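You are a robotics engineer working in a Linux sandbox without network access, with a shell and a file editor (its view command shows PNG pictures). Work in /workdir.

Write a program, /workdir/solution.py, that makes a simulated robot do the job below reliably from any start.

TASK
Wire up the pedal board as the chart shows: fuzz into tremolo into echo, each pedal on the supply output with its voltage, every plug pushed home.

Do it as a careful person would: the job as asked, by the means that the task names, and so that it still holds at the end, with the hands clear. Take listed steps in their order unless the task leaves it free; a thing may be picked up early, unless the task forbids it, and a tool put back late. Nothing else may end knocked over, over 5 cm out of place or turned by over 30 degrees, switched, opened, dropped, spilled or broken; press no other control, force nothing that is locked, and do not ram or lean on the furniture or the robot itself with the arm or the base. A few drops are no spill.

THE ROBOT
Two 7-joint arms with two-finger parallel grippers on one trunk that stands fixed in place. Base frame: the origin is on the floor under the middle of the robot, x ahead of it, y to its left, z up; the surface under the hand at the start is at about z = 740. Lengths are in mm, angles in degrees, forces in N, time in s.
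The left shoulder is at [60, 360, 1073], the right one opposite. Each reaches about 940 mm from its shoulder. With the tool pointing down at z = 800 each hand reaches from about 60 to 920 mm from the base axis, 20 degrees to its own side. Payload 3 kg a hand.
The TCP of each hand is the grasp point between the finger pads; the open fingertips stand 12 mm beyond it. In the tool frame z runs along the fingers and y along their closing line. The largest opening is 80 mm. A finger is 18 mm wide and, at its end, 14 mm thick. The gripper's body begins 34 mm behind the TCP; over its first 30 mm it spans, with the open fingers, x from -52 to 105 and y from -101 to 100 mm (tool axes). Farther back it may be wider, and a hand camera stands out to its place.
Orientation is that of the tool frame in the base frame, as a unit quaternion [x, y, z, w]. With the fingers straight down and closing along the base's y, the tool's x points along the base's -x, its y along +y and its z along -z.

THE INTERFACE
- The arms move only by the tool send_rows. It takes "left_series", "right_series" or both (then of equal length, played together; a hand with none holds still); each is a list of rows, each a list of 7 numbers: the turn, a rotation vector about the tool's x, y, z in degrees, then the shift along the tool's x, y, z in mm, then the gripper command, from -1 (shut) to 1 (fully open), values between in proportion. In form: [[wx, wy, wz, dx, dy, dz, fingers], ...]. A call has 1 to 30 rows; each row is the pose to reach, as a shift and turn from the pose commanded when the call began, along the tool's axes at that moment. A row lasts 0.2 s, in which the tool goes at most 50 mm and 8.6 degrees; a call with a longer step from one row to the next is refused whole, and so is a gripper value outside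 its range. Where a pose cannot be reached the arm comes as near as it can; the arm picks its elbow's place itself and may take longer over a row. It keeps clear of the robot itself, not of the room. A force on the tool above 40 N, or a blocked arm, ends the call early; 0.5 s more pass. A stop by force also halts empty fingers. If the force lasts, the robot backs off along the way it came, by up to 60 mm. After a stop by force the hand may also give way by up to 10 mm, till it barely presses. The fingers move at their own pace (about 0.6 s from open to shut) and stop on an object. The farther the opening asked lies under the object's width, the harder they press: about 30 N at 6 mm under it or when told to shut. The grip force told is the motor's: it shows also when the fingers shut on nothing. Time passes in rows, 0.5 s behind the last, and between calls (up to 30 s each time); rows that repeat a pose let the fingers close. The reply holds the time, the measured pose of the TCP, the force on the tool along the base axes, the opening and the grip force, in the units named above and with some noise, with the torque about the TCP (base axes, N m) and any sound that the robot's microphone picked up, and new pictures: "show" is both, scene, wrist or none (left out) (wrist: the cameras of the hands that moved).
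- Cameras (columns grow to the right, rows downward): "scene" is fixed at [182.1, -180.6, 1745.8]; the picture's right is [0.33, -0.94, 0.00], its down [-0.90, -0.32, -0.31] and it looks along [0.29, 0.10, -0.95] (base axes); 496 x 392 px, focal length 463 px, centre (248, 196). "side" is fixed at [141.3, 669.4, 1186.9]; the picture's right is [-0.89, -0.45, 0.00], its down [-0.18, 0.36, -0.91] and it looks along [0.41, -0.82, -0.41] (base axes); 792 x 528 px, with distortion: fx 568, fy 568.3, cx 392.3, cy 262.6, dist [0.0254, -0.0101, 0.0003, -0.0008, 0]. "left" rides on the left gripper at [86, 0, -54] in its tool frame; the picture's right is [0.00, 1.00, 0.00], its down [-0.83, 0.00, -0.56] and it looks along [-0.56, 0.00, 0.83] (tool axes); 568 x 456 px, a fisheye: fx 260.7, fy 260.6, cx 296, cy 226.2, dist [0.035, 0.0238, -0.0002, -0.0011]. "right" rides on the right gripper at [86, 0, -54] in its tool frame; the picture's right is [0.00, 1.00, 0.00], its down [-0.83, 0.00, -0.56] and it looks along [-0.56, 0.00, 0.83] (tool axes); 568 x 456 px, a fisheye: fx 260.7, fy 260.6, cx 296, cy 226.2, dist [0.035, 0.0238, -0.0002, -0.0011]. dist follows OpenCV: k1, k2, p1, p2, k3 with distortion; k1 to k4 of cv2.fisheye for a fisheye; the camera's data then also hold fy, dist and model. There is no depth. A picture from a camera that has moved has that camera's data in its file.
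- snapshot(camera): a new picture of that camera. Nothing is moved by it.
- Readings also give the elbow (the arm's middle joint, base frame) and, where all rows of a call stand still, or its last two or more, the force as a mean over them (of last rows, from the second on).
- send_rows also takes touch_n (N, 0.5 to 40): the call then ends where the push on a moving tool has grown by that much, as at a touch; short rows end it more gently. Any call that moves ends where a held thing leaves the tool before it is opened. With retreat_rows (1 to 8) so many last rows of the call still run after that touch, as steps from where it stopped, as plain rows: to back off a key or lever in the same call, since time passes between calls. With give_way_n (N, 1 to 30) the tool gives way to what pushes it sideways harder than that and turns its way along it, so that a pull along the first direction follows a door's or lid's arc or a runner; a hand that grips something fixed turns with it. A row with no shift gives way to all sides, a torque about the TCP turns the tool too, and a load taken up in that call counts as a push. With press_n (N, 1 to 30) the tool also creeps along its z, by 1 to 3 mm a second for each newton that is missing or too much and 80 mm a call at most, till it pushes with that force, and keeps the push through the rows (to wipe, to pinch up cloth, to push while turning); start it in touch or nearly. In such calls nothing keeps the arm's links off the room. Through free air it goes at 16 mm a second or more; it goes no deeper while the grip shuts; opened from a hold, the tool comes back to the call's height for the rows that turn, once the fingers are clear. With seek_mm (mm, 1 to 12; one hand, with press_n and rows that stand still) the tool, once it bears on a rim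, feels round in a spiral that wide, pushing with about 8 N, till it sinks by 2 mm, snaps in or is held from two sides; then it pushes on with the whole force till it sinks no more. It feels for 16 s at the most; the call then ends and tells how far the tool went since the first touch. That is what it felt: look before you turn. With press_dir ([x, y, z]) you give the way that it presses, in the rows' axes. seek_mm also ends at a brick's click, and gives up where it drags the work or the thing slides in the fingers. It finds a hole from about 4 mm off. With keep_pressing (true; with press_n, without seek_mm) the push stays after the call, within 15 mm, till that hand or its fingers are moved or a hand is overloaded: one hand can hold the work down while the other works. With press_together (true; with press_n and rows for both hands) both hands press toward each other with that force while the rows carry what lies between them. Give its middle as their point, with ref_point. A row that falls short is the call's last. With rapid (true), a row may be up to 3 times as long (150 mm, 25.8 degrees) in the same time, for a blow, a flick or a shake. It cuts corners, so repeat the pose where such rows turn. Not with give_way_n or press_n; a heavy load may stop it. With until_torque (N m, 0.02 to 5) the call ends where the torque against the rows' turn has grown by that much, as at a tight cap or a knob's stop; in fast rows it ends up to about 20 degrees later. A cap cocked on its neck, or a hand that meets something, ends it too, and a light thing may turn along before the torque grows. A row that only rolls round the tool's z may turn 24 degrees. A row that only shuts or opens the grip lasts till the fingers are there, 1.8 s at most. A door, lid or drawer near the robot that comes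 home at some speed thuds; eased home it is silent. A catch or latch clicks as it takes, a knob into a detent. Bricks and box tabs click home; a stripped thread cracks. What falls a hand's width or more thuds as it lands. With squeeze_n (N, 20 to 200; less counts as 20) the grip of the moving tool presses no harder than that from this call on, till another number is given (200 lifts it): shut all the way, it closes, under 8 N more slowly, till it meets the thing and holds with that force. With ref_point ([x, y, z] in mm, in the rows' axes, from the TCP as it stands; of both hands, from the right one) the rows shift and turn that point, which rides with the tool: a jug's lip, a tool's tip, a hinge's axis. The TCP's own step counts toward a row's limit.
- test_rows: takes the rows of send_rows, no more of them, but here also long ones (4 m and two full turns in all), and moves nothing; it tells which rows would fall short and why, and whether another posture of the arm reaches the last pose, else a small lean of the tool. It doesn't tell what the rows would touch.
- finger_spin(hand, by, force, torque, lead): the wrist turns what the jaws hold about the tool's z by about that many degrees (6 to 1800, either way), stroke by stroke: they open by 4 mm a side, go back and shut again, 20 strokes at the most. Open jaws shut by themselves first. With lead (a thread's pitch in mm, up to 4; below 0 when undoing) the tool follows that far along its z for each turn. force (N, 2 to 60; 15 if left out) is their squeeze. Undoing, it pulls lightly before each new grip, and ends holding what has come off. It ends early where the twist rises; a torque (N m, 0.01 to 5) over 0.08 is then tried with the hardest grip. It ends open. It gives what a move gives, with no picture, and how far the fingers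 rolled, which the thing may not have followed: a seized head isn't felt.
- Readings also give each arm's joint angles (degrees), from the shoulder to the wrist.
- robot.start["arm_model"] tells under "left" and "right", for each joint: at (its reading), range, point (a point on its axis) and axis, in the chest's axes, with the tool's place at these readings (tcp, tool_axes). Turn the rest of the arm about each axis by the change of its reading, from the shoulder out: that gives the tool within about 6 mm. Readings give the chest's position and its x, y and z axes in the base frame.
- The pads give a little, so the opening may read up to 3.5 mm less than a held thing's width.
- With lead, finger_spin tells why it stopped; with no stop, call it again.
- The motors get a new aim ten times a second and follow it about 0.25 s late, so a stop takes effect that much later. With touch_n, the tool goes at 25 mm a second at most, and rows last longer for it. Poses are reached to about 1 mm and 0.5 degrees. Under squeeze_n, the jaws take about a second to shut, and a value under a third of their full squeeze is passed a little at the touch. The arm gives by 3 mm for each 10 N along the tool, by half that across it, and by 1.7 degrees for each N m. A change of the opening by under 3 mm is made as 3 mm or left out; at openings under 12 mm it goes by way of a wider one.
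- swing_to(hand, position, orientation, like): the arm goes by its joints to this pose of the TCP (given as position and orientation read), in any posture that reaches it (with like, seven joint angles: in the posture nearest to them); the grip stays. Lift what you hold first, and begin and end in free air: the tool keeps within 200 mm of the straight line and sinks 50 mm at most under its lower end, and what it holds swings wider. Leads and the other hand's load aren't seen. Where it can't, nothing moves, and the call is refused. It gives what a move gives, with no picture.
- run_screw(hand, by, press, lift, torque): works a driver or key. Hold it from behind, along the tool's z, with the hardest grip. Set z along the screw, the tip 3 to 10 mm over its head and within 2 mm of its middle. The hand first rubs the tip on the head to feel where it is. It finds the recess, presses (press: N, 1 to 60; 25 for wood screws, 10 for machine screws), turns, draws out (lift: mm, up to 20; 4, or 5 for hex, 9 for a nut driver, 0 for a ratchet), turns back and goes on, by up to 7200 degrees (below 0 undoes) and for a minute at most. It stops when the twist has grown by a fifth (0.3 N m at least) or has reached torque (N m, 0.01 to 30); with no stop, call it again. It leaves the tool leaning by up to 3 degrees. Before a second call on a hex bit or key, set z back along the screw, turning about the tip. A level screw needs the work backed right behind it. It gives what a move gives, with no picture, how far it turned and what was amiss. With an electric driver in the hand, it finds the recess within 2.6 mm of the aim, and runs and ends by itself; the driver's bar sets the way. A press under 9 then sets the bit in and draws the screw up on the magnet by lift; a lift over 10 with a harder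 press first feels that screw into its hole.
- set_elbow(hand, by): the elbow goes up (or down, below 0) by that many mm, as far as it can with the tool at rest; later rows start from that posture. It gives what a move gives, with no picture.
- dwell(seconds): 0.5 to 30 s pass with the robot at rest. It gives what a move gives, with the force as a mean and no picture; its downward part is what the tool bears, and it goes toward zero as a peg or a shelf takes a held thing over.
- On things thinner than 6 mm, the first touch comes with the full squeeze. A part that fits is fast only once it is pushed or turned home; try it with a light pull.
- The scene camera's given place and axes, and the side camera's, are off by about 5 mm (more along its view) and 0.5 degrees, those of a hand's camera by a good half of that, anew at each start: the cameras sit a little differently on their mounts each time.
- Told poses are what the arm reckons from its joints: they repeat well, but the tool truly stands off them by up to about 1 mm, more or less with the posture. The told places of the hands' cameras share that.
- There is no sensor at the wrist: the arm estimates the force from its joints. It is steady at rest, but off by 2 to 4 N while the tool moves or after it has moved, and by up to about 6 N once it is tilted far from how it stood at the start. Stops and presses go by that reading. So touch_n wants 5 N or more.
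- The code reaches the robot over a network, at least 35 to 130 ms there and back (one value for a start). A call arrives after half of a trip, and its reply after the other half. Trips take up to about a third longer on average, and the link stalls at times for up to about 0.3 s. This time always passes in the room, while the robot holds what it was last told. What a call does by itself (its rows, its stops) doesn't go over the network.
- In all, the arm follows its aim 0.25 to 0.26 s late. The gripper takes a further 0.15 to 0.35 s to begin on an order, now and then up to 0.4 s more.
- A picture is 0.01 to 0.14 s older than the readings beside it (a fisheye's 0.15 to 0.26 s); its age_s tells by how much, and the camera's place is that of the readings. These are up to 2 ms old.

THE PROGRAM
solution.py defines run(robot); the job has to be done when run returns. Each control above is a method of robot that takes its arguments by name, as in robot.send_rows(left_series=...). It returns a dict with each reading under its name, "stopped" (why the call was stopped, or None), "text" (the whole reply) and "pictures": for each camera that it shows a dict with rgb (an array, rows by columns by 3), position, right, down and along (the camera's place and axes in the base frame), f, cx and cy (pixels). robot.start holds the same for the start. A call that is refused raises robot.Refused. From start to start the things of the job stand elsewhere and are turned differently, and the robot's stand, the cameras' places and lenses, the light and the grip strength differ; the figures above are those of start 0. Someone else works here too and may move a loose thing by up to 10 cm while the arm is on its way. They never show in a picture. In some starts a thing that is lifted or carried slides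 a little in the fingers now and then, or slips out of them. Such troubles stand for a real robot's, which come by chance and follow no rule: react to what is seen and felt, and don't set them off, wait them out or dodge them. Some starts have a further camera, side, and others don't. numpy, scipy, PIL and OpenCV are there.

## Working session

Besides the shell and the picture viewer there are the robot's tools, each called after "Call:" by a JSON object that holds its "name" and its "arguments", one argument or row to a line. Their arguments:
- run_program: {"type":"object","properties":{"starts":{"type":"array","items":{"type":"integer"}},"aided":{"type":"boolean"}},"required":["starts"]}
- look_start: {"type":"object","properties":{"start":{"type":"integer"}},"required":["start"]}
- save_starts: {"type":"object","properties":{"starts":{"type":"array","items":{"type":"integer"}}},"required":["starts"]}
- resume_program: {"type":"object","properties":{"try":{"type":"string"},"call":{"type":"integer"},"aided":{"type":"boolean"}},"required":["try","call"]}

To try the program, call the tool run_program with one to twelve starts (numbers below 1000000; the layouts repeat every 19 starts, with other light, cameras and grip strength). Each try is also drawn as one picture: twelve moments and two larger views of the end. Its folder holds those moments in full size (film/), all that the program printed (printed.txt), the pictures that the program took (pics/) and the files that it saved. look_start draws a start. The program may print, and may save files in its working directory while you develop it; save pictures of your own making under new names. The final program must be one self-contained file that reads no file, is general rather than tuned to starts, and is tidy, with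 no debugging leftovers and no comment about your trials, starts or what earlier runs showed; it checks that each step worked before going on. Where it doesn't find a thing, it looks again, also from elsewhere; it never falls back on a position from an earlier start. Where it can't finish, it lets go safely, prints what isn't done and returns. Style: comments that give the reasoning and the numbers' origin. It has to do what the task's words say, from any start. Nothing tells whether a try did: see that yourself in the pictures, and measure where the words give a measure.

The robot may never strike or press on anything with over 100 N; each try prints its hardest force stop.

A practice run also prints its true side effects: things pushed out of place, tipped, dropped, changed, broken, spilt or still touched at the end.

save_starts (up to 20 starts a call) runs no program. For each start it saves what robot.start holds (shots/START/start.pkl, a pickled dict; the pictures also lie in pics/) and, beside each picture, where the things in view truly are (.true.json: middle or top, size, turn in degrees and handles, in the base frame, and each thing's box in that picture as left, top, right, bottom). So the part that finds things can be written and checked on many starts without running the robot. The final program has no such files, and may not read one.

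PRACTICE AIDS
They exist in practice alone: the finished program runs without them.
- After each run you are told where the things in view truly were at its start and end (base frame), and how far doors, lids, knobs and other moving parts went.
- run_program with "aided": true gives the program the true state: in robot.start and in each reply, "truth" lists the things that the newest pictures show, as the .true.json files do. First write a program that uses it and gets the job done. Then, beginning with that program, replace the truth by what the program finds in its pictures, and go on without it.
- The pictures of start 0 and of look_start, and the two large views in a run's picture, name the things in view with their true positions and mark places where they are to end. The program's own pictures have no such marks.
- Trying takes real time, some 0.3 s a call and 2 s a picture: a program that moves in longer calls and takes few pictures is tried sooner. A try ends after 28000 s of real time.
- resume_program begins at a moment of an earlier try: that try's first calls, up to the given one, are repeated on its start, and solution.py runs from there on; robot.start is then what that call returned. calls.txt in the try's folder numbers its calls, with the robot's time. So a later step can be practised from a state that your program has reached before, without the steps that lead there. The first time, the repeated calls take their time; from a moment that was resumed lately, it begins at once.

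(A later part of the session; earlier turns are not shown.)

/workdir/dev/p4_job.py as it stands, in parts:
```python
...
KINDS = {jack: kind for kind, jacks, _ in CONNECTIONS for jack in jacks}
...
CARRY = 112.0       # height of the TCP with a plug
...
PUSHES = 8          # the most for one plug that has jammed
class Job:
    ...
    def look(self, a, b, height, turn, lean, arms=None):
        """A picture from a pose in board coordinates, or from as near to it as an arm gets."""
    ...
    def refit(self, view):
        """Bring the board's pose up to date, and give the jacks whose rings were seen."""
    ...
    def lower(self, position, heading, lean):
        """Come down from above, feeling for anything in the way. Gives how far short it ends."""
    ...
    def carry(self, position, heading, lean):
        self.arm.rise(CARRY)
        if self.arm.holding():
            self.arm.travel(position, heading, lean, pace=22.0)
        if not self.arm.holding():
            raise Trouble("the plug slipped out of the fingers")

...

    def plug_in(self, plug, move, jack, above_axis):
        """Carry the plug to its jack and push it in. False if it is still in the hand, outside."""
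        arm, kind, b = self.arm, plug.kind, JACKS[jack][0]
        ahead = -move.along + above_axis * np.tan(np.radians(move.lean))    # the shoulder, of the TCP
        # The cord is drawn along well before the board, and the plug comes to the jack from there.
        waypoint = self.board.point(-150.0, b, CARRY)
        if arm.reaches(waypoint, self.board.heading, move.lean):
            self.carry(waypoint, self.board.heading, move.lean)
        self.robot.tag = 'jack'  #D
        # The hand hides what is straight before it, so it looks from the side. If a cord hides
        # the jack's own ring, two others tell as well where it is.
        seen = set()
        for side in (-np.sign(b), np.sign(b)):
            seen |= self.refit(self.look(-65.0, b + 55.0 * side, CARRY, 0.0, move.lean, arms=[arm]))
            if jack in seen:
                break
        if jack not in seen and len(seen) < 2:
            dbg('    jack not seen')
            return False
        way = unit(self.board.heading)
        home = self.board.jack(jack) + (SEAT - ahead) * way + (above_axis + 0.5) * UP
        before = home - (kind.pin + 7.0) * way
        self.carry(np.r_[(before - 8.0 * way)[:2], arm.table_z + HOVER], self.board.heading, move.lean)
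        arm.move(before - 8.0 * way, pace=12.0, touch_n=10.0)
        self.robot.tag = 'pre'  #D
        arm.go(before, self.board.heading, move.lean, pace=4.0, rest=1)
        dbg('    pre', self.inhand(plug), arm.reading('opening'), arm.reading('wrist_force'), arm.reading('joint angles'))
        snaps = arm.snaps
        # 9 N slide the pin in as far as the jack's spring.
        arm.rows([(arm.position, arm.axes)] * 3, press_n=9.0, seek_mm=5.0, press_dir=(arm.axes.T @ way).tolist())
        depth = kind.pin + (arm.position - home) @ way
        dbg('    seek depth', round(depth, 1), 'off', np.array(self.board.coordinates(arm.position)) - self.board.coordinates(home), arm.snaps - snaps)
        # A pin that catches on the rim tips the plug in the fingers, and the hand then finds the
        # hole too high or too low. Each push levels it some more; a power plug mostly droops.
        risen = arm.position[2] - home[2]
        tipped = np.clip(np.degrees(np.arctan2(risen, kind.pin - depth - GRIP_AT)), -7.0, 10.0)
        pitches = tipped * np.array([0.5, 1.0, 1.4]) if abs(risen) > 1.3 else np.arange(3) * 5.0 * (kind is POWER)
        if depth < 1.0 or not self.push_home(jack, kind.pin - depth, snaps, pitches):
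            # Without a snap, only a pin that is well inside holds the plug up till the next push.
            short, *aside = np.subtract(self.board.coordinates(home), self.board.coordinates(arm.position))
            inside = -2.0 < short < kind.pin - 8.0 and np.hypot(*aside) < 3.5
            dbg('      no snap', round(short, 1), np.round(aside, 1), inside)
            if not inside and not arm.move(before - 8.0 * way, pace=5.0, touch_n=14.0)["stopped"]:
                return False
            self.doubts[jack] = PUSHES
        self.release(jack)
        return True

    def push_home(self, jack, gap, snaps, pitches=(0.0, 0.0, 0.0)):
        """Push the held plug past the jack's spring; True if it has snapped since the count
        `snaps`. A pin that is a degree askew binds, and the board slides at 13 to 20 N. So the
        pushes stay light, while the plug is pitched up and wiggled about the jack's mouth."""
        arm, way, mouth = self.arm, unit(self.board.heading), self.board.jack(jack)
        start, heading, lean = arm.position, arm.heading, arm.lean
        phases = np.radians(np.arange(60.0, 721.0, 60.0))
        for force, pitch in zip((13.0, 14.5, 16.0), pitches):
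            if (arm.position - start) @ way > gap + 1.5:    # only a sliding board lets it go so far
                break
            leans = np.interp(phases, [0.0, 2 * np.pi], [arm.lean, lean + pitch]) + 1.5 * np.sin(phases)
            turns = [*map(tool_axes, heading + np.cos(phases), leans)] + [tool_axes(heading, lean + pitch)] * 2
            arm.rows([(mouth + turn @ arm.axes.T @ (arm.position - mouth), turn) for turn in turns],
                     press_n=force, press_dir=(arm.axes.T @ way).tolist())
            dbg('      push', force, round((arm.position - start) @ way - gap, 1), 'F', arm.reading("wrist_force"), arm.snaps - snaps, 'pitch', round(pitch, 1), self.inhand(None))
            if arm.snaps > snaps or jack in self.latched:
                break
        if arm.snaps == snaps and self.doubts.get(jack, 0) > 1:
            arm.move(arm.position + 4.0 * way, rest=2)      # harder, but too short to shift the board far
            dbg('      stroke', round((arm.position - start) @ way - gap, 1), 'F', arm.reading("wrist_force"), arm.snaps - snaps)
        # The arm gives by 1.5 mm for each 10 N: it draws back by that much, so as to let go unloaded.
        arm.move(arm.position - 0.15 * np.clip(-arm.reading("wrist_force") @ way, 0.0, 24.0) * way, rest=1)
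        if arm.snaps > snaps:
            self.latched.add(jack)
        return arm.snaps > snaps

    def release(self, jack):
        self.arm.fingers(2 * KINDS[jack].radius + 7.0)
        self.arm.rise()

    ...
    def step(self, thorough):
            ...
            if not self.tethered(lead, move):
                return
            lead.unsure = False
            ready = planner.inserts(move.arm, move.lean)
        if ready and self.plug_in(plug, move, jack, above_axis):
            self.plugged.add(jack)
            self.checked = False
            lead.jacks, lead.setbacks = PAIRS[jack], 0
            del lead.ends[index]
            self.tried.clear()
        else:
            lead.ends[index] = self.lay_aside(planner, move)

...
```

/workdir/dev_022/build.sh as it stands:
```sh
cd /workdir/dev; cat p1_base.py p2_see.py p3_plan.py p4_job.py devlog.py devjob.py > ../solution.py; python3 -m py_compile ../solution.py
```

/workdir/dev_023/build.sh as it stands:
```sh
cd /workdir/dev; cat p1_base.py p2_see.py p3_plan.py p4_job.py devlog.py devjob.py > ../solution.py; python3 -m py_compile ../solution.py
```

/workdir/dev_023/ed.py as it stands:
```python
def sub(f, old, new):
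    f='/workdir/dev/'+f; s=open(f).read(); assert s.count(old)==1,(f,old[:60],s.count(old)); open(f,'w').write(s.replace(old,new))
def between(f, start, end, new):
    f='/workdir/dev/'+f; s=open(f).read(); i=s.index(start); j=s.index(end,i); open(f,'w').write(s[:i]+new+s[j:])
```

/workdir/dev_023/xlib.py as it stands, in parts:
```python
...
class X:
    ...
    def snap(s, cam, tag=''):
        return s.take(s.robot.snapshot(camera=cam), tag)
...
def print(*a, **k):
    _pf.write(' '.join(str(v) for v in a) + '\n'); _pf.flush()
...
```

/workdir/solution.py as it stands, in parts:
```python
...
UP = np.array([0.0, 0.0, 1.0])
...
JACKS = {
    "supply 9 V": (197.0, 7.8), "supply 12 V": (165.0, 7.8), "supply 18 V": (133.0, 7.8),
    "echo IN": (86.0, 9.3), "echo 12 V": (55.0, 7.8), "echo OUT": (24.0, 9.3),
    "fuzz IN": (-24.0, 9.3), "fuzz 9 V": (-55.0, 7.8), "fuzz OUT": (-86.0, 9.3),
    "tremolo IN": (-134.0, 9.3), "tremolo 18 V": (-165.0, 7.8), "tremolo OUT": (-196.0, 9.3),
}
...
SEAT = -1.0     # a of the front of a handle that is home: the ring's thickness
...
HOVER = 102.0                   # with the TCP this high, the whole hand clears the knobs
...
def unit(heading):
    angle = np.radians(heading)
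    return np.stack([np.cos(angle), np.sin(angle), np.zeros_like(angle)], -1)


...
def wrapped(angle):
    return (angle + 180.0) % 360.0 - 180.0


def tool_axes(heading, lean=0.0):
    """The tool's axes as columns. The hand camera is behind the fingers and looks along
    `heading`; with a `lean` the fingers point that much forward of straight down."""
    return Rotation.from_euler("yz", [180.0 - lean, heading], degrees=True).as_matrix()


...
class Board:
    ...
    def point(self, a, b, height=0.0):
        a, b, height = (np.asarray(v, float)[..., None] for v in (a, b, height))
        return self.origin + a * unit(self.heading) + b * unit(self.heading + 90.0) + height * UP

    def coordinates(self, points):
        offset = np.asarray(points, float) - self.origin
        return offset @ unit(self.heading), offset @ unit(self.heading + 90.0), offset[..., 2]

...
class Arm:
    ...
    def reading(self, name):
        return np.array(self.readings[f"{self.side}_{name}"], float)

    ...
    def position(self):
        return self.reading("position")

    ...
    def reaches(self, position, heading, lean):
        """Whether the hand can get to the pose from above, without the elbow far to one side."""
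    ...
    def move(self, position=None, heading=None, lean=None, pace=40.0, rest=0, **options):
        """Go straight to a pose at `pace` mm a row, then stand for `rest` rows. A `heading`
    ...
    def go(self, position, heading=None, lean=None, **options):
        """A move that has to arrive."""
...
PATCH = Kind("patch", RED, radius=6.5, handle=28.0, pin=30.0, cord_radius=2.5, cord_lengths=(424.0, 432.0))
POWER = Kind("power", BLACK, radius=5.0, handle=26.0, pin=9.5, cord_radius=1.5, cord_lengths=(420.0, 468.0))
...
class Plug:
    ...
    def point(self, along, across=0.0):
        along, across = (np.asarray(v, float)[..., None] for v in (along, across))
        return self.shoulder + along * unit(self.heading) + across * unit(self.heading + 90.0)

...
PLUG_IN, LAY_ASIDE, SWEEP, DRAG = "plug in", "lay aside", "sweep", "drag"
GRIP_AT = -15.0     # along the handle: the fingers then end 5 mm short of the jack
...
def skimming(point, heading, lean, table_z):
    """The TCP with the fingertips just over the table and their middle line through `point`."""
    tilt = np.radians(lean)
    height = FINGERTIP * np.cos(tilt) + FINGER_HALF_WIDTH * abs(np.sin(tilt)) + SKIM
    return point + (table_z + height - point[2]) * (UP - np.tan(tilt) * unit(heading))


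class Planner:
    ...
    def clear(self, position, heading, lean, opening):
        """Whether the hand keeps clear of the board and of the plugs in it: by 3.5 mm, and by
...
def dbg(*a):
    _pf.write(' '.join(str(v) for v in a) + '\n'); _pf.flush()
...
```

View /workdir/view/a.png

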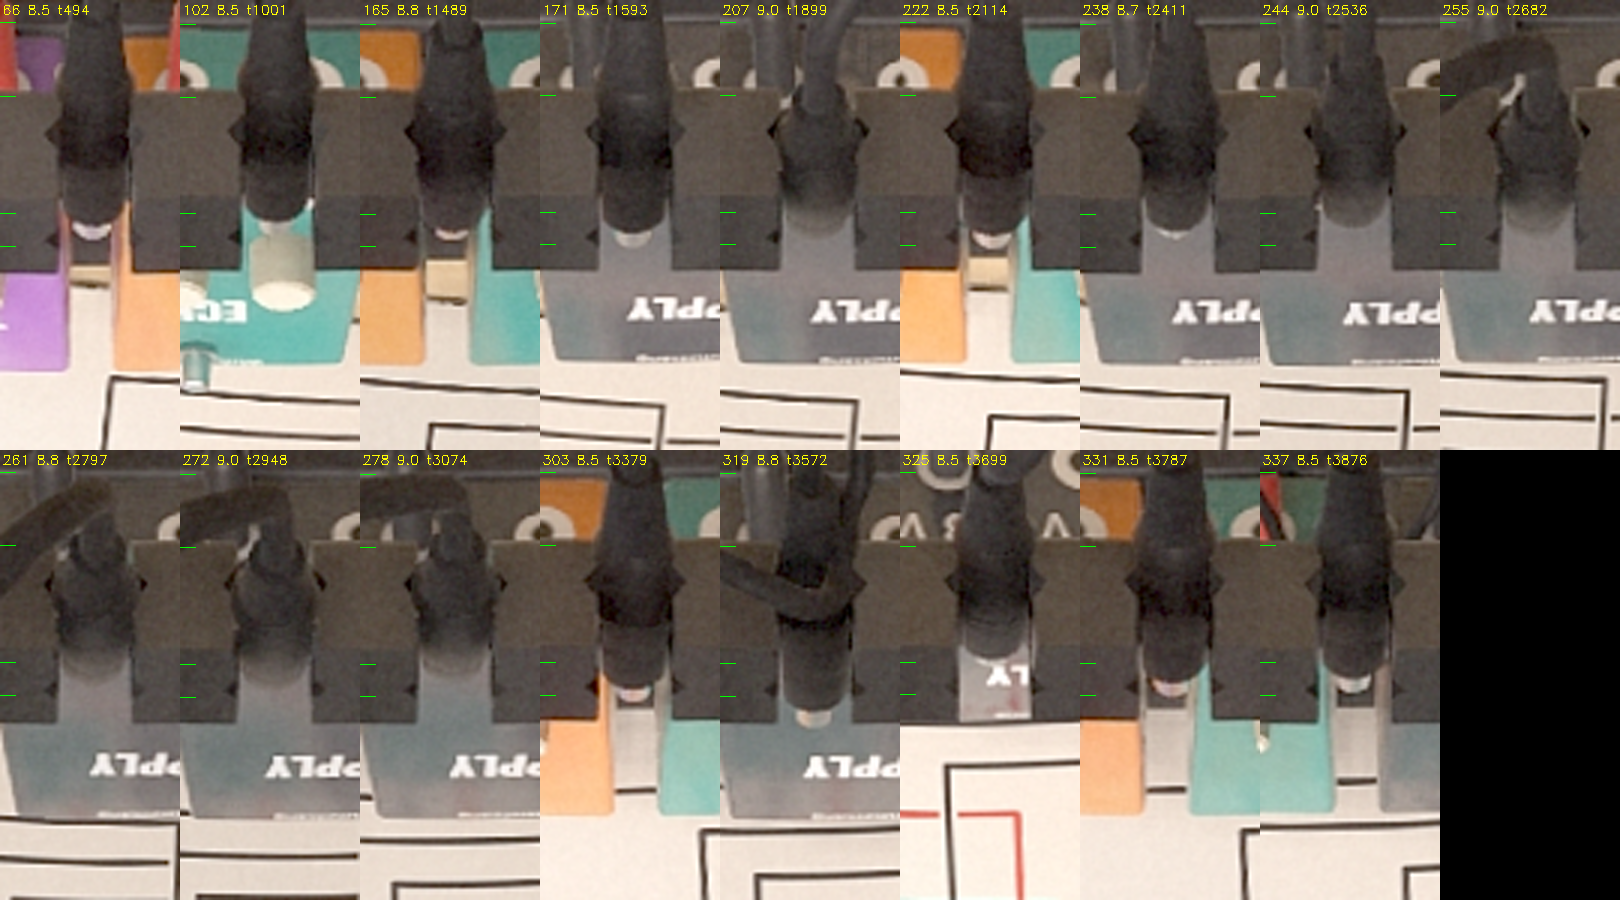

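```bash
cd /workdir/dev; cat > _t3.py <<'EOF'
import re,glob,collections,numpy as np
rows=[]
for f in sorted(glob.glob('/workdir/runs/02[239]_*/out.txt')+glob.glob('/workdir/runs/030_*/out.txt')):
    T=open(f).read()
    for blk in re.split(r'\n  MOVE ',T)[1:]:
        h=blk.split('\n')[0]
        if 'plug in power' not in h: continue
        m=re.search(r'pre  ([\d.]+)',blk); s=re.search(r'seek depth ([-\d.]+) off \[ *([-\d.]+) +([-\d.]+) +([-\d.]+) *\] (\d)',blk); g=re.search(r'grasp short ([-\d.]+) width ([\d.]+)',blk)
        if not(m and s): continue
        jack=re.search(r'-> (.*) cost',h).group(1)
        ns=re.search(r'no snap.*(True|False)',blk)
        p=re.findall(r'push [\d.]+ ([-\d.]+)',blk.split('INSPECT')[0])
        rows.append((f.split('/')[3],jack,float(g.group(2)),float(m.group(1)),float(s.group(1)),float(s.group(4)),int(s.group(5)),ns.group(1) if ns else 'ok',float(p[-1]) if p else None,float(g.group(1))))
print(len(rows))
for w in sorted({r[3] for r in rows}):
    R=[r for r in rows if r[3]==w]; print(w,len(R),collections.Counter(r[7] for r in R),'dz',np.round(np.mean([r[5] for r in R]),1))
for j in sorted({r[1] for r in rows}):
    R=[r for r in rows if r[1]==j and r[0]!='030_start142']; print(j,len(R),dict(collections.Counter(r[7] for r in R)),'snap in seek',sum(r[6]>0 for r in R),'slide',np.round(np.percentile([r[8] for r in R if r[8] is not None and r[7]=='ok'],[50,90]),1))
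for r in rows:
    if r[7]!='ok' and r[0]!='030_start142': print(*r)
EOF
python3 _t3.py
```

```text
281
8.1 5 Counter({'ok': 5}) dz -0.6
8.2 9 Counter({'ok': 9}) dz 0.0
8.3 11 Counter({'ok': 11}) dz 0.0
8.4 85 Counter({'ok': 80, 'False': 5}) dz -0.2
8.5 85 Counter({'ok': 81, 'False': 3, 'True': 1}) dz 0.0
8.6 66 Counter({'ok': 54, 'False': 12}) dz 0.7
8.7 3 Counter({'ok': 2, 'False': 1}) dz 1.2
8.8 11 Counter({'False': 7, 'ok': 3, 'True': 1}) dz 0.8
9.0 6 Counter({'False': 5, 'True': 1}) dz 4.4
echo 12 V 46 {'ok': 42, 'False': 4} snap in seek 17 slide [-0.2  1.4]
fuzz 9 V 43 {'ok': 38, 'False': 5} snap in seek 11 slide [-0.4  1.4]
supply 12 V 44 {'ok': 38, 'True': 1, 'False': 5} snap in seek 18 slide [0.2 4.4]
supply 18 V 47 {'False': 8, 'ok': 37, 'True': 2} snap in seek 20 slide [-0.   1.1]
supply 9 V 38 {'ok': 37, 'False': 1} snap in seek 17 slide [0.3 2. ]
tremolo 18 V 46 {'ok': 45, 'False': 1} snap in seek 17 slide [-0.2  1.3]
022_start76 supply 18 V 8.6 8.6 11.8 6.0 0 False 10.4 2.6
022_start76 supply 18 V 8.6 8.6 9.4 3.9 0 False 6.7 -0.1
022_start77 supply 12 V 9.0 9.0 9.1 2.3 0 True 0.1 -0.2
022_start77 supply 12 V 8.6 8.6 4.3 4.5 0 False 3.1 1.5
022_start86 supply 18 V 8.5 8.5 6.2 1.0 0 False -2.9 2.1
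022_start89 supply 18 V 8.5 8.5 4.7 2.9 0 True -0.9 0.4
022_start90 fuzz 9 V 8.4 8.4 3.4 1.6 0 False -5.2 1.6
023_start100 echo 12 V 8.4 8.4 6.4 3.8 0 False -3.0 -0.2
023_start100 echo 12 V 8.4 8.4 7.1 -0.5 0 False 6.7 3.4
023_start100 echo 12 V 8.6 8.6 2.9 -5.2 0 False -5.8 1.3
023_start101 supply 18 V 8.6 8.6 4.5 3.7 0 False 9.9 2.6
023_start101 supply 18 V 8.8 8.8 4.3 2.9 0 False -2.9 -0.2
023_start101 supply 18 V 8.8 8.8 4.9 0.9 0 False 12.4 -0.7
023_start101 supply 18 V 8.8 8.8 4.5 2.6 0 False 3.1 0.3
023_start101 supply 18 V 8.8 8.8 3.9 2.9 0 True 1.1 -0.1
023_start110 fuzz 9 V 8.4 8.4 5.4 2.5 0 False -3.2 0.2
023_start112 echo 12 V 8.5 8.5 5.4 6.0 0 False -4.6 0.8
023_start96 supply 12 V 9.0 9.0 6.3 10.8 0 False -2.8 0.3
029_start115 supply 12 V 8.6 8.6 3.8 13.7 0 False 1.8 -0.0
029_start120 supply 9 V 8.6 8.6 4.7 5.0 0 False 15.4 3.0
029_start158 tremolo 18 V 8.6 8.6 31.3 1.7 0 False None 0.5
029_start158 fuzz 9 V 8.6 8.6 6.9 1.5 0 False 6.4 0.4
029_start158 fuzz 9 V 8.6 8.6 7.4 0.9 0 False 7.4 -0.8
029_start158 fuzz 9 V 8.6 8.6 8.0 -0.4 0 False 7.6 0.5
029_start177 supply 12 V 8.6 8.4 11.5 2.9 0 False None 3.6
030_start196 supply 18 V 8.8 8.6 6.8 0.2 0 False 3.6 0.7
030_start196 supply 12 V 9.0 8.8 4.3 2.8 0 False 10.2 0.3
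```

```bash
cd /workdir/dev; cp -r /workdir/dev /workdir/dev_030; cat ed.py; sed -n '/^@dataclass/,/^class Planner/p' p3_plan.py | tail -60; grep -n "def skimming" -A10 p3_plan.py; grep -n "def inserts" -A14 p3_plan.py
```

```text
def sub(f, old, new):
    f='/workdir/dev/'+f; s=open(f).read(); assert s.count(old)==1,(f,old[:60],s.count(old)); open(f,'w').write(s.replace(old,new))
def between(f, start, end, new):
    f='/workdir/dev/'+f; s=open(f).read(); i=s.index(start); j=s.index(end,i); open(f,'w').write(s[:i]+new+s[j:])
        if None not in lead.ends and max(map(Plug.distance, (one, other), lead.ends)) < 8.0:
            return 0.0
        for plug in (one, other):
            if plug not in traces:
                traces[plug] = dict(zip(found, scene.follow(plug, found)))
        # A lead that nobody has touched is folded in two, with its plugs side by side.
        folded = 0.3 * min(one.distance(other), 150.0) if None in lead.ends else 0.0
        return min(traces[one][other], 70.0) / 2 + min(traces[other][one], 70.0) / 2 + folded

    singles = np.array([[single(*slot, plug) for plug in options] for slot in slots])
    choices = np.array(list(itertools.permutations(range(len(options)), len(slots))))
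    bounds = singles[np.arange(len(slots)), choices].sum(1)
    least, margin, rated = np.inf, 15.0, []     # a plug that has not moved decides by 16
    for index in bounds.argsort():
        if bounds[index] >= least + margin:
            break
        chosen = iter(options[i] for i in choices[index])
        shares = [[next(chosen) for _ in lead.ends] for lead in leads]
        cost = bounds[index] + sum(paired(lead, *share) for lead, share in zip(leads, shares) if len(share) == 2)
        rated.append((cost, shares))
        least = min(least, cost)
    best, *rivals = [shares for cost, shares in sorted(rated, key=lambda pair: pair[0]) if cost < least + margin]
    unsure = any(set().union(*rival) == set().union(*best) and {*map(frozenset, rival)} != {*map(frozenset, best)}
                 for rival in rivals)
    dbg('  identify', leads[0].kind.name, len(found), 'of', len(slots), 'cost', round(least), 'traces', len(traces), 'UNSURE' * unsure)
    return best, unsure


# ---------------------------------------------------------------------------------------------
# Planning
# ---------------------------------------------------------------------------------------------
PLUG_IN, LAY_ASIDE, SWEEP, DRAG = "plug in", "lay aside", "sweep", "drag"
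GRIP_AT = -15.0     # along the handle: the fingers then end 5 mm short of the jack
SKIM = 1.7          # of the fingertips over the table; they still reach well under a plug's axis
PLAY = 3.0          # between an open finger and the plug
DRAG_COST = 7.0     # where a plain grip costs 0, and laying a plug aside 3


@dataclass
class Move:
    """Something to do to a plug. The pose is the hand's once it is down at the table."""
    cost: float
    purpose: str
    position: np.ndarray
    heading: float
    lean: float
    opening: float = 0.0
    along: float = GRIP_AT      # where the fingers take the plug
    push: np.ndarray = None     # the hand's way along the table in a sweep or a drag
    arm: Arm = None


def skimming(point, heading, lean, table_z):
    """The TCP with the fingertips just over the table and their middle line through `point`."""
    tilt = np.radians(lean)
    height = FINGERTIP * np.cos(tilt) + FINGER_HALF_WIDTH * abs(np.sin(tilt)) + SKIM
    return point + (table_z + height - point[2]) * (UP - np.tan(tilt) * unit(heading))


class Planner:
94:def skimming(point, heading, lean, table_z):
95-    """The TCP with the fingertips just over the table and their middle line through `point`."""
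96-    tilt = np.radians(lean)
97-    height = FINGERTIP * np.cos(tilt) + FINGER_HALF_WIDTH * abs(np.sin(tilt)) + SKIM
98-    return point + (table_z + height - point[2]) * (UP - np.tan(tilt) * unit(heading))
99-
100-
101-class Planner:
102-    """Finds the best next move that brings one plug toward one jack. The hand's body is 200 mm
103-    wide and lower than the pedals when the fingers are at the table, so a plug that lies along
104-    the board can't be taken square: it is first taken aslant and laid aside, swept out, or
149:    def inserts(self, arm, lean):
150-        """Whether the arm gets to the jack with a plug that it took at this lean. One on trial
151-        first goes to the free table at the right."""
152-        if self.lead.on_trial:
153-            return arm.side == "right"
154-        return arm.reaches(self.board.jack(self.jack) - 15.0 * unit(self.board.heading), self.board.heading, lean)
155-
156-    def within_lead(self, points, used):
157-        """Whether the cord, less the length `used`, gets to the points from a plug in a jack."""
158-        return np.all([np.linalg.norm(points - anchor, axis=-1) < self.plug.kind.cord_lengths[0] - used
159-                       for anchor in self.anchors], axis=0)
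160-
161-    def grips(self):
162-        plug, kind = self.plug, self.plug.kind
163-        along, across = lattice((2.0, kind.pin + 2.0), (-6.0, 6.0), step=2.0).T
```

```bash
cd /workdir/dev; cat > _e.py <<'EOF'
from ed import *
between('p4_job.py','    def plug_in(self','    def push_home(self','''    def plug_in(self, plug, move, jack, above_axis):
        """Carry the plug to its jack and push it in. False if it is still outside."""
        # The cord is drawn along well before the board, and the plug comes to the jack from there.
        waypoint = self.board.point(-150.0, JACKS[jack][0], CARRY)
        if self.arm.reaches(waypoint, self.board.heading, move.lean):
            self.carry(waypoint, self.board.heading, move.lean)
        if not self.sights(jack, move.lean):
            return False
        ahead = plug.kind.pin - move.along + above_axis * np.tan(np.radians(move.lean))
        tip, axes = np.array([ahead, 0.0, -above_axis - 0.5]), tool_axes(0.0, move.lean)
        inside, risen = self.insert(jack, tip @ axes, move.lean)
        if inside or plug.kind is PATCH or not 2.0 < risen < 8.0:
            return inside
        # A stiff cord can stand a light plug on its nose by 20 degrees, which puts its pin a mere
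        # 2 mm lower. So it is offered once more, from a hand that leans to make up for that.
        lean = min(move.lean + 9.0 + 2.0 * risen, 22.0)
        dbg('    RETRY leaning', round(lean, 1))
        return self.sights(jack, move.lean) and self.insert(jack, (tip - risen * UP) @ axes, lean)[0]

    def sights(self, jack, lean):
        """Whether the jack is seen, with the plug in the hand. The hand hides what is straight before
        it, so it looks from the side. If a cord hides the jack's own ring, two others tell as well."""
        self.robot.tag = 'jack'  #D
        b, seen = JACKS[jack][0], set()
        for side in (-np.sign(b), np.sign(b)):
            seen |= self.refit(self.look(-65.0, b + 55.0 * side, CARRY, 0.0, lean, arms=[self.arm]))
            if jack in seen:
                return True
        dbg('    jack not seen', len(seen))
        return len(seen) >= 2

    def insert(self, jack, tip, lean):
        """Feel for the hole with the pin, whose `tip` is given in tool axes, and push it in.
        Gives whether it is inside, and how much higher than expected the hand found the hole."""
        arm, kind, heading = self.arm, KINDS[jack], self.board.heading
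        way = unit(heading)
        home = self.board.jack(jack) + (SEAT + kind.pin) * way - tool_axes(heading, lean) @ tip
        before = home - (kind.pin + 7.0) * way
        self.carry(np.r_[(before - 8.0 * way)[:2], arm.table_z + HOVER], heading, lean)
        arm.move(before - 8.0 * way, pace=12.0, touch_n=10.0)
        arm.go(before, heading, lean, pace=4.0, rest=1)
        dbg('    pre', '', arm.reading('opening'), arm.reading('wrist_force'), arm.reading('joint angles'))
        snaps = arm.snaps
        # 9 N slide the pin in as far as the jack's spring.
        arm.rows([(arm.position, arm.axes)] * 3, press_n=9.0, seek_mm=5.0, press_dir=(arm.axes.T @ way).tolist())
        depth = kind.pin + (arm.position - home) @ way
        dbg('    seek depth', round(depth, 1), 'off', np.array(self.board.coordinates(arm.position)) - self.board.coordinates(home), arm.snaps - snaps)
        # A pin that catches on the rim tips the plug in the fingers, and the hand then finds the
        # hole too high or too low. Each push levels it some more; a power plug mostly droops.
        risen = arm.position[2] - home[2]
        tipped = np.clip(np.degrees(np.arctan2(risen, kind.pin - depth - GRIP_AT)), -7.0, 10.0)
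        pitches = tipped * np.array([0.5, 1.0, 1.4]) if abs(risen) > 1.3 else np.arange(3) * 5.0 * (kind is POWER)
        if depth >= 1.0 and self.push_home(jack, kind.pin - depth, snaps, pitches):
            return True, risen
        # Without a snap, only a pin that is well inside holds the plug up till the next push.
        short, *aside = np.subtract(self.board.coordinates(home), self.board.coordinates(arm.position))
        inside = -2.0 < short < kind.pin - 8.0 and np.hypot(*aside) < 3.5
        dbg('      no snap', round(short, 1), np.round(aside, 1), inside)
        if inside or arm.move(before - 8.0 * way, pace=5.0, touch_n=14.0)["stopped"]:
            self.doubts[jack] = PUSHES
            return True, risen
        self.board = Board(self.board.origin + max(-short, 0.0) * way, heading)     # it has slid at least so far
        return False, risen

''')
sub('p4_job.py','''            del lead.ends[index]
            self.tried.clear()
''','''            del lead.ends[index]
            self.tried.clear()
            self.release(jack)
''')
EOF
python3 _e.py; sh build.sh; cd ..; cat >> solution.py <<'EOF'

import os as _os
_g = Job.grasp
def _grasp(self, plug, move):
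    if plug.kind is not POWER or move.purpose != PLUG_IN or move.lean != 0 or abs(wrapped(move.heading - plug.heading)) > 1 or plug.point(0)[0] < 0 or self.board.coordinates(plug.point(GRIP_AT))[0] > -100 or getattr(self, '_h', None) == len(self.plugged):
        return _g(self, plug, move)
    self._h = len(self.plugged)
    L = 15.0 + 2.5 * (len(self.plugged) % 3)
    real = replace(move, lean=L, position=skimming(plug.point(move.along), move.heading, L, self.arm.table_z))
    if not self.arm.reaches(real.position, real.heading, L): return _g(self, plug, move)
    if _g(self, plug, real) is None: return None
    arm = self.arm
    tip = tool_axes(0.0) @ (arm.axes.T @ (plug.point(POWER.pin) - arm.position))
    move.along = POWER.pin - tip[0] - 1.5
    dbg('    HACK tilt', L, tip)
    return -tip[2] - 2.8 - 0.5
Job.grasp = _grasp
EOF
python3 -m py_compile solution.py
```

```text
(no output)
```

Call:
{"name": "run_program", "arguments": {
  "starts": [228,230,231]
}}

```text
start 228: the program ran to its end; ended at 1318 s after 427 calls; force stops 0; side effects: none; picture: runs/031_start228/film.png
truly, at the start (base frame, mm): red patch lead middle [476.0, 98.0, 743.0]; red patch plug middle [442.0, 233.0, 746.0], turned -175.0 degrees; red patch plug middle [482.0, 236.0, 746.0], turned -175.0 degrees; red patch lead middle [364.0, 88.0, 744.0]; red patch plug middle [332.0, 223.0, 746.0], turned -176.0 degrees; red patch plug middle [373.0, 226.0, 747.0], turned 180.0 degrees; black power lead middle [540.0, -428.0, 742.0]; black power plug middle [402.0, -443.0, 745.0], turned -96.0 degrees; black power plug middle [406.0, -403.0, 745.0], turned -96.0 degrees; black power lead middle [462.0, -304.0, 742.0]; black power plug middle [346.0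, -363.0, 745.0], turned -74.0 degrees; black power plug middle [336.0, -325.0, 745.0], turned -74.0 degrees; black power lead middle [481.0, -12.0, 744.0]; black power plug middle [459.0, 124.0, 745.0], turned 177.0 degrees; black power plug middle [508.0, 126.0, 745.0], turned 177.0 degrees; pedal board middle [612.0, -6.0, 780.0], turned -86.0 degrees
truly, at the end (base frame, mm): red patch lead middle [436.0, -65.0, 762.0]; red patch plug middle [539.0, 80.0, 780.0], turned 93.0 degrees; red patch plug middle [559.0, -201.0, 780.0], turned -86.0 degrees; red patch lead middle [420.0, -135.0, 759.0]; red patch plug middle [551.0, -92.0, 780.0], turned 94.0 degrees; red patch plug middle [555.0, -140.0, 780.0], turned 93.0 degrees; black power lead middle [414.0, 61.0, 762.0]; black power plug middle [523.0, 158.0, 780.0], turned 94.0 degrees; black power plug middle [531.0, 48.0, 780.0], turned 93.0 degrees; black power lead middle [440.0, 42.0, 763.0]; black power plug middle [521.0, 190.0, 780.0], turned -86.0 degrees; black power plug middle [539.0, -61.0, 780.0], turned 91.0 degrees; black power lead middle [425.0, -34.0, 757.0]; black power plug middle [526.0, 126.0, 780.0], turned 92.0 degrees; black power plug middle [547.0, -171.0, 780.0], turned -86.0 degrees
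All five leads are plugged in and home.

start 230: the program ran to its end; ended at 1181 s after 366 calls; force stops 0; side effects: none; picture: runs/031_start230/film.png
truly, at the start (base frame, mm): red patch lead middle [521.0, -94.0, 744.0]; red patch plug middle [498.0, 43.0, 746.0], turned -180.0 degrees; red patch plug middle [540.0, 43.0, 746.0], turned 180.0 degrees; red patch lead middle [392.0, -82.0, 738.0]; red patch plug middle [416.0, 51.0, 746.0], turned 167.0 degrees; red patch plug middle [456.0, 42.0, 746.0], turned 167.0 degrees; black power lead middle [723.0, -479.0, 742.0]; black power plug middle [592.0, -526.0, 745.0], turned -82.0 degrees; black power plug middle [587.0, -486.0, 745.0], turned -82.0 degrees; black power lead middle [615.0, -366.0, 742.0]; black power plug middle [505.0, -435.0, 745.0], turned -69.0 degrees; black power plug middle [491.0, -397.0, 745.0], turned -69.0 degrees; black power lead middle [552.0, -112.0, 743.0]; black power plug middle [576.0, 25.0, 745.0], turned 159.0 degrees; black power plug middle [613.0, 11.0, 745.0], turned 159.0 degrees; pedal board middle [740.0, -92.0, 780.0], turned -82.0 degrees
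truly, at the end (base frame, mm): red patch lead middle [565.0, -173.0, 763.0]; red patch plug middle [684.0, -181.0, 780.0], turned -82.0 degrees; red patch plug middle [691.0, -229.0, 780.0], turned 97.0 degrees; red patch lead middle [566.0, -163.0, 768.0]; red patch plug middle [661.0, -11.0, 780.0], turned 98.0 degrees; red patch plug middle [699.0, -290.0, 780.0], turned 96.0 degrees; black power lead middle [542.0, -21.0, 763.0]; black power plug middle [655.0, -43.0, 780.0], turned -83.0 degrees; black power plug middle [640.0, 66.0, 779.0], turned 100.0 degrees; black power lead middle [545.0, -37.0, 761.0]; black power plug middle [636.0, 98.0, 780.0], turned 97.0 degrees; black power plug middle [670.0, -152.0, 780.0], turned 96.0 degrees; black power lead middle [576.0, -131.0, 764.0]; black power plug middle [645.0, 34.0, 780.0], turned -80.0 degrees; black power plug middle [685.0, -261.0, 780.0], turned 98.0 degrees
All five leads are plugged in and home.

start 231: the program ran to its end; ended at 2089 s after 639 calls; force stops 0; side effects: none; picture: runs/031_start231/film.png
truly, at the start (base frame, mm): red patch lead middle [474.0, -44.0, 744.0]; red patch plug middle [450.0, 93.0, 746.0], turned -180.0 degrees; red patch plug middle [492.0, 93.0, 747.0], turned 175.0 degrees; red patch lead middle [369.0, -125.0, 744.0]; red patch plug middle [369.0, 14.0, 746.0], turned 170.0 degrees; red patch plug middle [411.0, 7.0, 747.0], turned 166.0 degrees; black power lead middle [688.0, -446.0, 742.0]; black power plug middle [549.0, -457.0, 745.0], turned -98.0 degrees; black power plug middle [555.0, -419.0, 745.0], turned 83.0 degrees; black power lead middle [530.0, -380.0, 742.0]; black power plug middle [401.0, -396.0, 745.0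], turned -96.0 degrees; black power plug middle [405.0, -357.0, 745.0], turned -96.0 degrees; black power lead middle [592.0, -13.0, 742.0]; black power plug middle [527.0, 109.0, 745.0], turned -160.0 degrees; black power plug middle [565.0, 123.0, 745.0], turned -160.0 degrees; pedal board middle [695.0, 23.0, 780.0], turned -95.0 degrees
truly, at the end (base frame, mm): red patch lead middle [564.0, -4.0, 774.0]; red patch plug middle [652.0, 121.0, 780.0], turned 83.0 degrees; red patch plug middle [616.0, -158.0, 780.0], turned 83.0 degrees; red patch lead middle [494.0, -51.0, 759.0]; red patch plug middle [630.0, -49.0, 780.0], turned 81.0 degrees; red patch plug middle [624.0, -97.0, 780.0], turned 82.0 degrees; black power lead middle [527.0, 105.0, 762.0]; black power plug middle [624.0, -17.0, 780.0], turned 80.0 degrees; black power plug middle [656.0, 233.0, 780.0], turned 83.0 degrees; black power lead middle [560.0, 124.0, 755.0]; black power plug middle [652.0, 201.0, 780.0], turned 84.0 degrees; black power plug middle [638.0, 92.0, 780.0], turned 82.0 degrees; black power lead middle [534.0, 16.0, 768.0]; black power plug middle [610.0, -126.0, 780.0], turned 87.0 degrees; black power plug middle [647.0, 169.0, 780.0], turned 83.0 degrees
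All five leads are plugged in and home.
```

```bash
cd /workdir; for s in 228 230 231; do echo == $s; grep -E "HACK|RETRY|no snap|TROUBLE|jack not|END|LOST|CAME" -A0 runs/031_start$s/out.txt | wc -l;  awk '/MOVE/{h=0; m=$0} /HACK/{h=1; print substr(m,1,70)} h&&/HACK|seek|push|RETRY|no snap|TROUBLE|jack not/{print substr($0,1,90)}' runs/031_start$s/out.txt; done; ls -l --time-style=full-iso runs/031_start*/out.txt runs/031_start*/film.png | awk '{print $7,$9}'; nproc; uptime
```

```text
== 228
19
  MOVE 400 right plug in power (-85,122,7) -> tremolo 18 V cost 0.0 al
    HACK tilt 20.0 [ 22.7   0.1 -21. ]
    seek depth 2.6 off [-6.9 -0.3  1.3] 0
      push 13.0 -5.7 F [-13.8  -4.7   5. ] 0 pitch 0.0 
      push 14.5 -7.0 F [-16.1  -4.4   6.7] 0 pitch 5.0 
      push 16.0 -6.1 F [-15.3  -3.7   6.2] 0 pitch 10.0 
      no snap 6.1 [0.3 3.7] False
  MOVE 573 right plug in power (-151,177,39) -> supply 18 V cost 5.1 a
    HACK tilt 15.0 [ 22.9  -0.1 -19.9]
    seek depth 6.0 off [-3.5 -2.7 -1.2] 0
      push 13.0 2.7 F [-11.7  -0.3   3.7] 1 pitch 0.0 
  MOVE 802 left plug in power (-247,-304,-168) -> fuzz 9 V cost 0.0 al
    HACK tilt 15.0 [ 23.5   0.1 -17.9]
    seek depth 4.6 off [-4.9 -0.2  4.9] 0
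      push 13.0 -5.6 F [-15.   -3.7   6.2] 0 pitch 5.0 
      push 14.5 -4.7 F [-17.   -4.2   5.9] 0 pitch 10.0 
      push 16.0 -1.0 F [-14.3  -6.1   4. ] 1 pitch 14.0 
  MOVE 906 left plug in power (-225,-362,-128) -> supply 9 V cost 0.3 
    HACK tilt 17.5 [ 23.6  -0.2 -18.8]
    seek depth 3.1 off [-6.4 -0.1  4.4] 0
      push 13.0 -6.0 F [-12.8  -3.7   3. ] 0 pitch 5.0 
      push 14.5 -6.2 F [-16.3   0.    6. ] 0 pitch 10.0 
      push 16.0 -4.7 F [-17.7  -2.2   3.6] 0 pitch 14.0 
      no snap 4.8 [-0.7  1.8] False
    RETRY leaning 17.8
    seek depth 7.7 off [-1.8  0.2  0.6] 0
      push 13.0 3.1 F [-11.1  -1.4   1.6] 1 pitch 0.0 
  MOVE 1031 right plug in power (-181,-385,170) -> echo 12 V cost 0.0 
    HACK tilt 20.0 [ 22.8   0.4 -21.3]
    seek depth 2.2 off [-7.3  0.   2.6] 0
      push 13.0 -7.2 F [-14.3  -5.2   3.9] 0 pitch 3.4 
      push 14.5 -8.6 F [-14.5  -8.6   4.5] 0 pitch 6.7 
      push 16.0 -8.3 F [-17.2  -5.5   5.8] 0 pitch 9.4 
      no snap 8.3 [-0.3  2.1] False
    RETRY leaning 14.3
    seek depth 5.9 off [-3.6 -1.2  0.9] 0
      push 13.0 -3.3 F [-12.5  -1.7   4.6] 0 pitch 0.0 
      push 14.5 0.0 F [-15.3  -2.8   1.1] 1 pitch 5.0 
== 230
17
  MOVE 318 right plug in power (-113,71,70) -> supply 18 V cost 0.0 al
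    HACK tilt 15.0 [ 23.7   0.5 -17.4]
    seek depth 8.0 off [-1.5  1.   9. ] 0
      push 13.0 -2.7 F [-14.1  -3.5   5.1] 0 pitch 5.0 
      push 14.5 -3.9 F [-13.8  -4.9   3.4] 0 pitch 10.0 
      push 16.0 -4.5 F [-17.8  -6.6   4.7] 0 pitch 14.0 
      no snap 4.6 [-0.4 -2.5] False
  MOVE 624 right plug in power (-235,-276,-167) -> fuzz 9 V cost 0.0 a
    HACK tilt 15.0 [ 23.2   0.  -18. ]
    seek depth 8.3 off [-1.2  0.7 -3.7] 0
      push 13.0 1.7 F [-11.8  -1.7   2.5] 0 pitch -3.5 
      no snap -1.7 [0.1 3.4] True
      push 13.0 -0.0 F [-13.9  -3.9   3.9] 1 pitch 0.0 
  MOVE 810 right plug in power (-152,-375,179) -> echo 12 V cost 0.0 a
    HACK tilt 20.0 [ 23.3  -0.  -21.1]
    seek depth 7.7 off [-1.8  2.4  8.7] 0
      push 13.0 -0.4 F [-15.2  -2.2   8.2] 0 pitch 5.0 
      push 14.5 -0.1 F [-15.   -2.3  11.5] 0 pitch 10.0 
      push 16.0 3.5 F [-15.   -2.5  12.8] 0 pitch 14.0 
      no snap -3.3 [ -0.6 -11.1] False
  MOVE 1006 right plug in power (-179,-269,-43) -> supply 12 V cost 0.
    HACK tilt 15.0 [ 24.   -0.4 -18.1]
    seek depth 7.5 off [-2.   0.2  5. ] 0
      push 13.0 -2.7 F [-14.   -3.5   3.1] 0 pitch 5.0 
      push 14.5 -3.6 F [-15.1  -4.6   2.6] 0 pitch 10.0 
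      push 16.0 -1.3 F [-16.1  -3.4   1. ] 0 pitch 14.0 
      no snap 1.3 [-0.4  1.2] True
      push 13.0 1.1 F [-14.5  -4.6   3.2] 1 pitch 0.0 
== 231
32
  MOVE 368 right plug in power (-117,81,99) -> tremolo 18 V cost 0.0 a
    HACK tilt 20.0 [ 23.    0.2 -20.8]
    seek depth 6.6 off [-2.9  2.8  4.4] 0
      push 13.0 -3.3 F [-14.7  -5.8   6. ] 0 pitch 5.0 
      push 14.5 -4.1 F [-17.8  -2.8   5.9] 0 pitch 10.0 
      push 16.0 -4.4 F [-16.4  -3.7   3. ] 0 pitch 14.0 
      no snap 4.4 [-2.7  0.2] False
    RETRY leaning 17.8
    seek depth 12.9 off [3.4 0.5 3.8] 0
      no snap -3.3 [-0.5 -3.8] False
  MOVE 825 left plug in power (-154,45,-21) -> tremolo 18 V cost 0.1 a
    HACK tilt 17.5 [ 22.5  -0.3 -19.4]
    seek depth 2.1 off [-7.4  0.   1.4] 0
      push 13.0 -7.0 F [-14.    1.3   2.5] 0 pitch 1.8 
      push 14.5 -6.4 F [-13.6   2.8   2.7] 0 pitch 3.5 
      push 16.0 -5.7 F [-18.5   4.5   2.3] 0 pitch 5.0 
      no snap 5.8 [-0.6  1.6] False
  MOVE 1026 right plug in power (-132,90,121) -> supply 18 V cost 0.0 
    HACK tilt 20.0 [ 23.1  -0.2 -20.3]
    seek depth 7.8 off [-1.7  1.8  7.2] 0
      push 13.0 0.4 F [-15.6  -2.6  12. ] 0 pitch 5.0 
      push 14.5 4.0 F [-15.6  -2.4  13.3] 0 pitch 10.0 
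      no snap -3.8 [ -2.2 -11.4] False
    RETRY leaning 22.0
    seek depth 21.5 off [12.  -2.5  1.9] 0
      no snap -11.8 [ 2.5 -1.8] False
  MOVE 1437 left plug in power (-173,-373,-42) -> supply 9 V cost 0.0 
    HACK tilt 17.5 [ 23.    0.4 -20. ]
    seek depth 3.9 off [-5.6  0.6  1.7] 0
      push 13.0 -3.3 F [-11.8   1.9   3.4] 0 pitch 2.3 
      push 14.5 2.1 F [-11.7   0.2   1.3] 0 pitch 4.6 
      no snap -2.0 [-1.3  0.9] False
  MOVE 1672 right plug in power (-203,-414,179) -> echo 12 V cost 0.0 
    HACK tilt 20.0 [ 23.4   0.1 -20.2]
    seek depth 8.2 off [-1.3  2.4  6.9] 0
      push 13.0 -0.2 F [-14.4  -6.4   9.9] 0 pitch 5.0 
      push 14.5 2.6 F [-16.2  -5.6  12.4] 0 pitch 10.0 
      no snap -2.5 [-4.8 -8.6] False
    RETRY leaning 22.0
    seek depth 16.1 off [ 6.6  1.3 -1.8] 0
      no snap -6.5 [-1.   1.7] False
  MOVE 1930 left plug in power (-222,-307,-113) -> supply 12 V cost 0.
    HACK tilt 15.0 [ 23.7   0.1 -18.2]
    seek depth 4.1 off [-5.4  0.1  2.8] 0
      push 13.0 -4.1 F [-15.2   3.3   6.1] 0 pitch 4.0 
      push 14.5 -1.6 F [-13.1   1.5   2. ] 0 pitch 7.9 
      push 16.0 8.0 F [-12.1   1.7  -1.8] 1 pitch 11.1 
      push 13.0 0.8 F [-14.    3.9   3.3] 0 pitch 0.0 
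00:00:00.000000000 runs/031_start228/film.png
22:30:39.420121900 runs/031_start228/out.txt
00:00:00.000000000 runs/031_start230/film.png
22:25:31.956110662 runs/031_start230/out.txt
00:00:00.000000000 runs/031_start231/film.png
23:04:44.840196658 runs/031_start231/out.txt
2
 23:06:47 up 16:51,  0 users,  load average: 0.00, 0.00, 0.00
```

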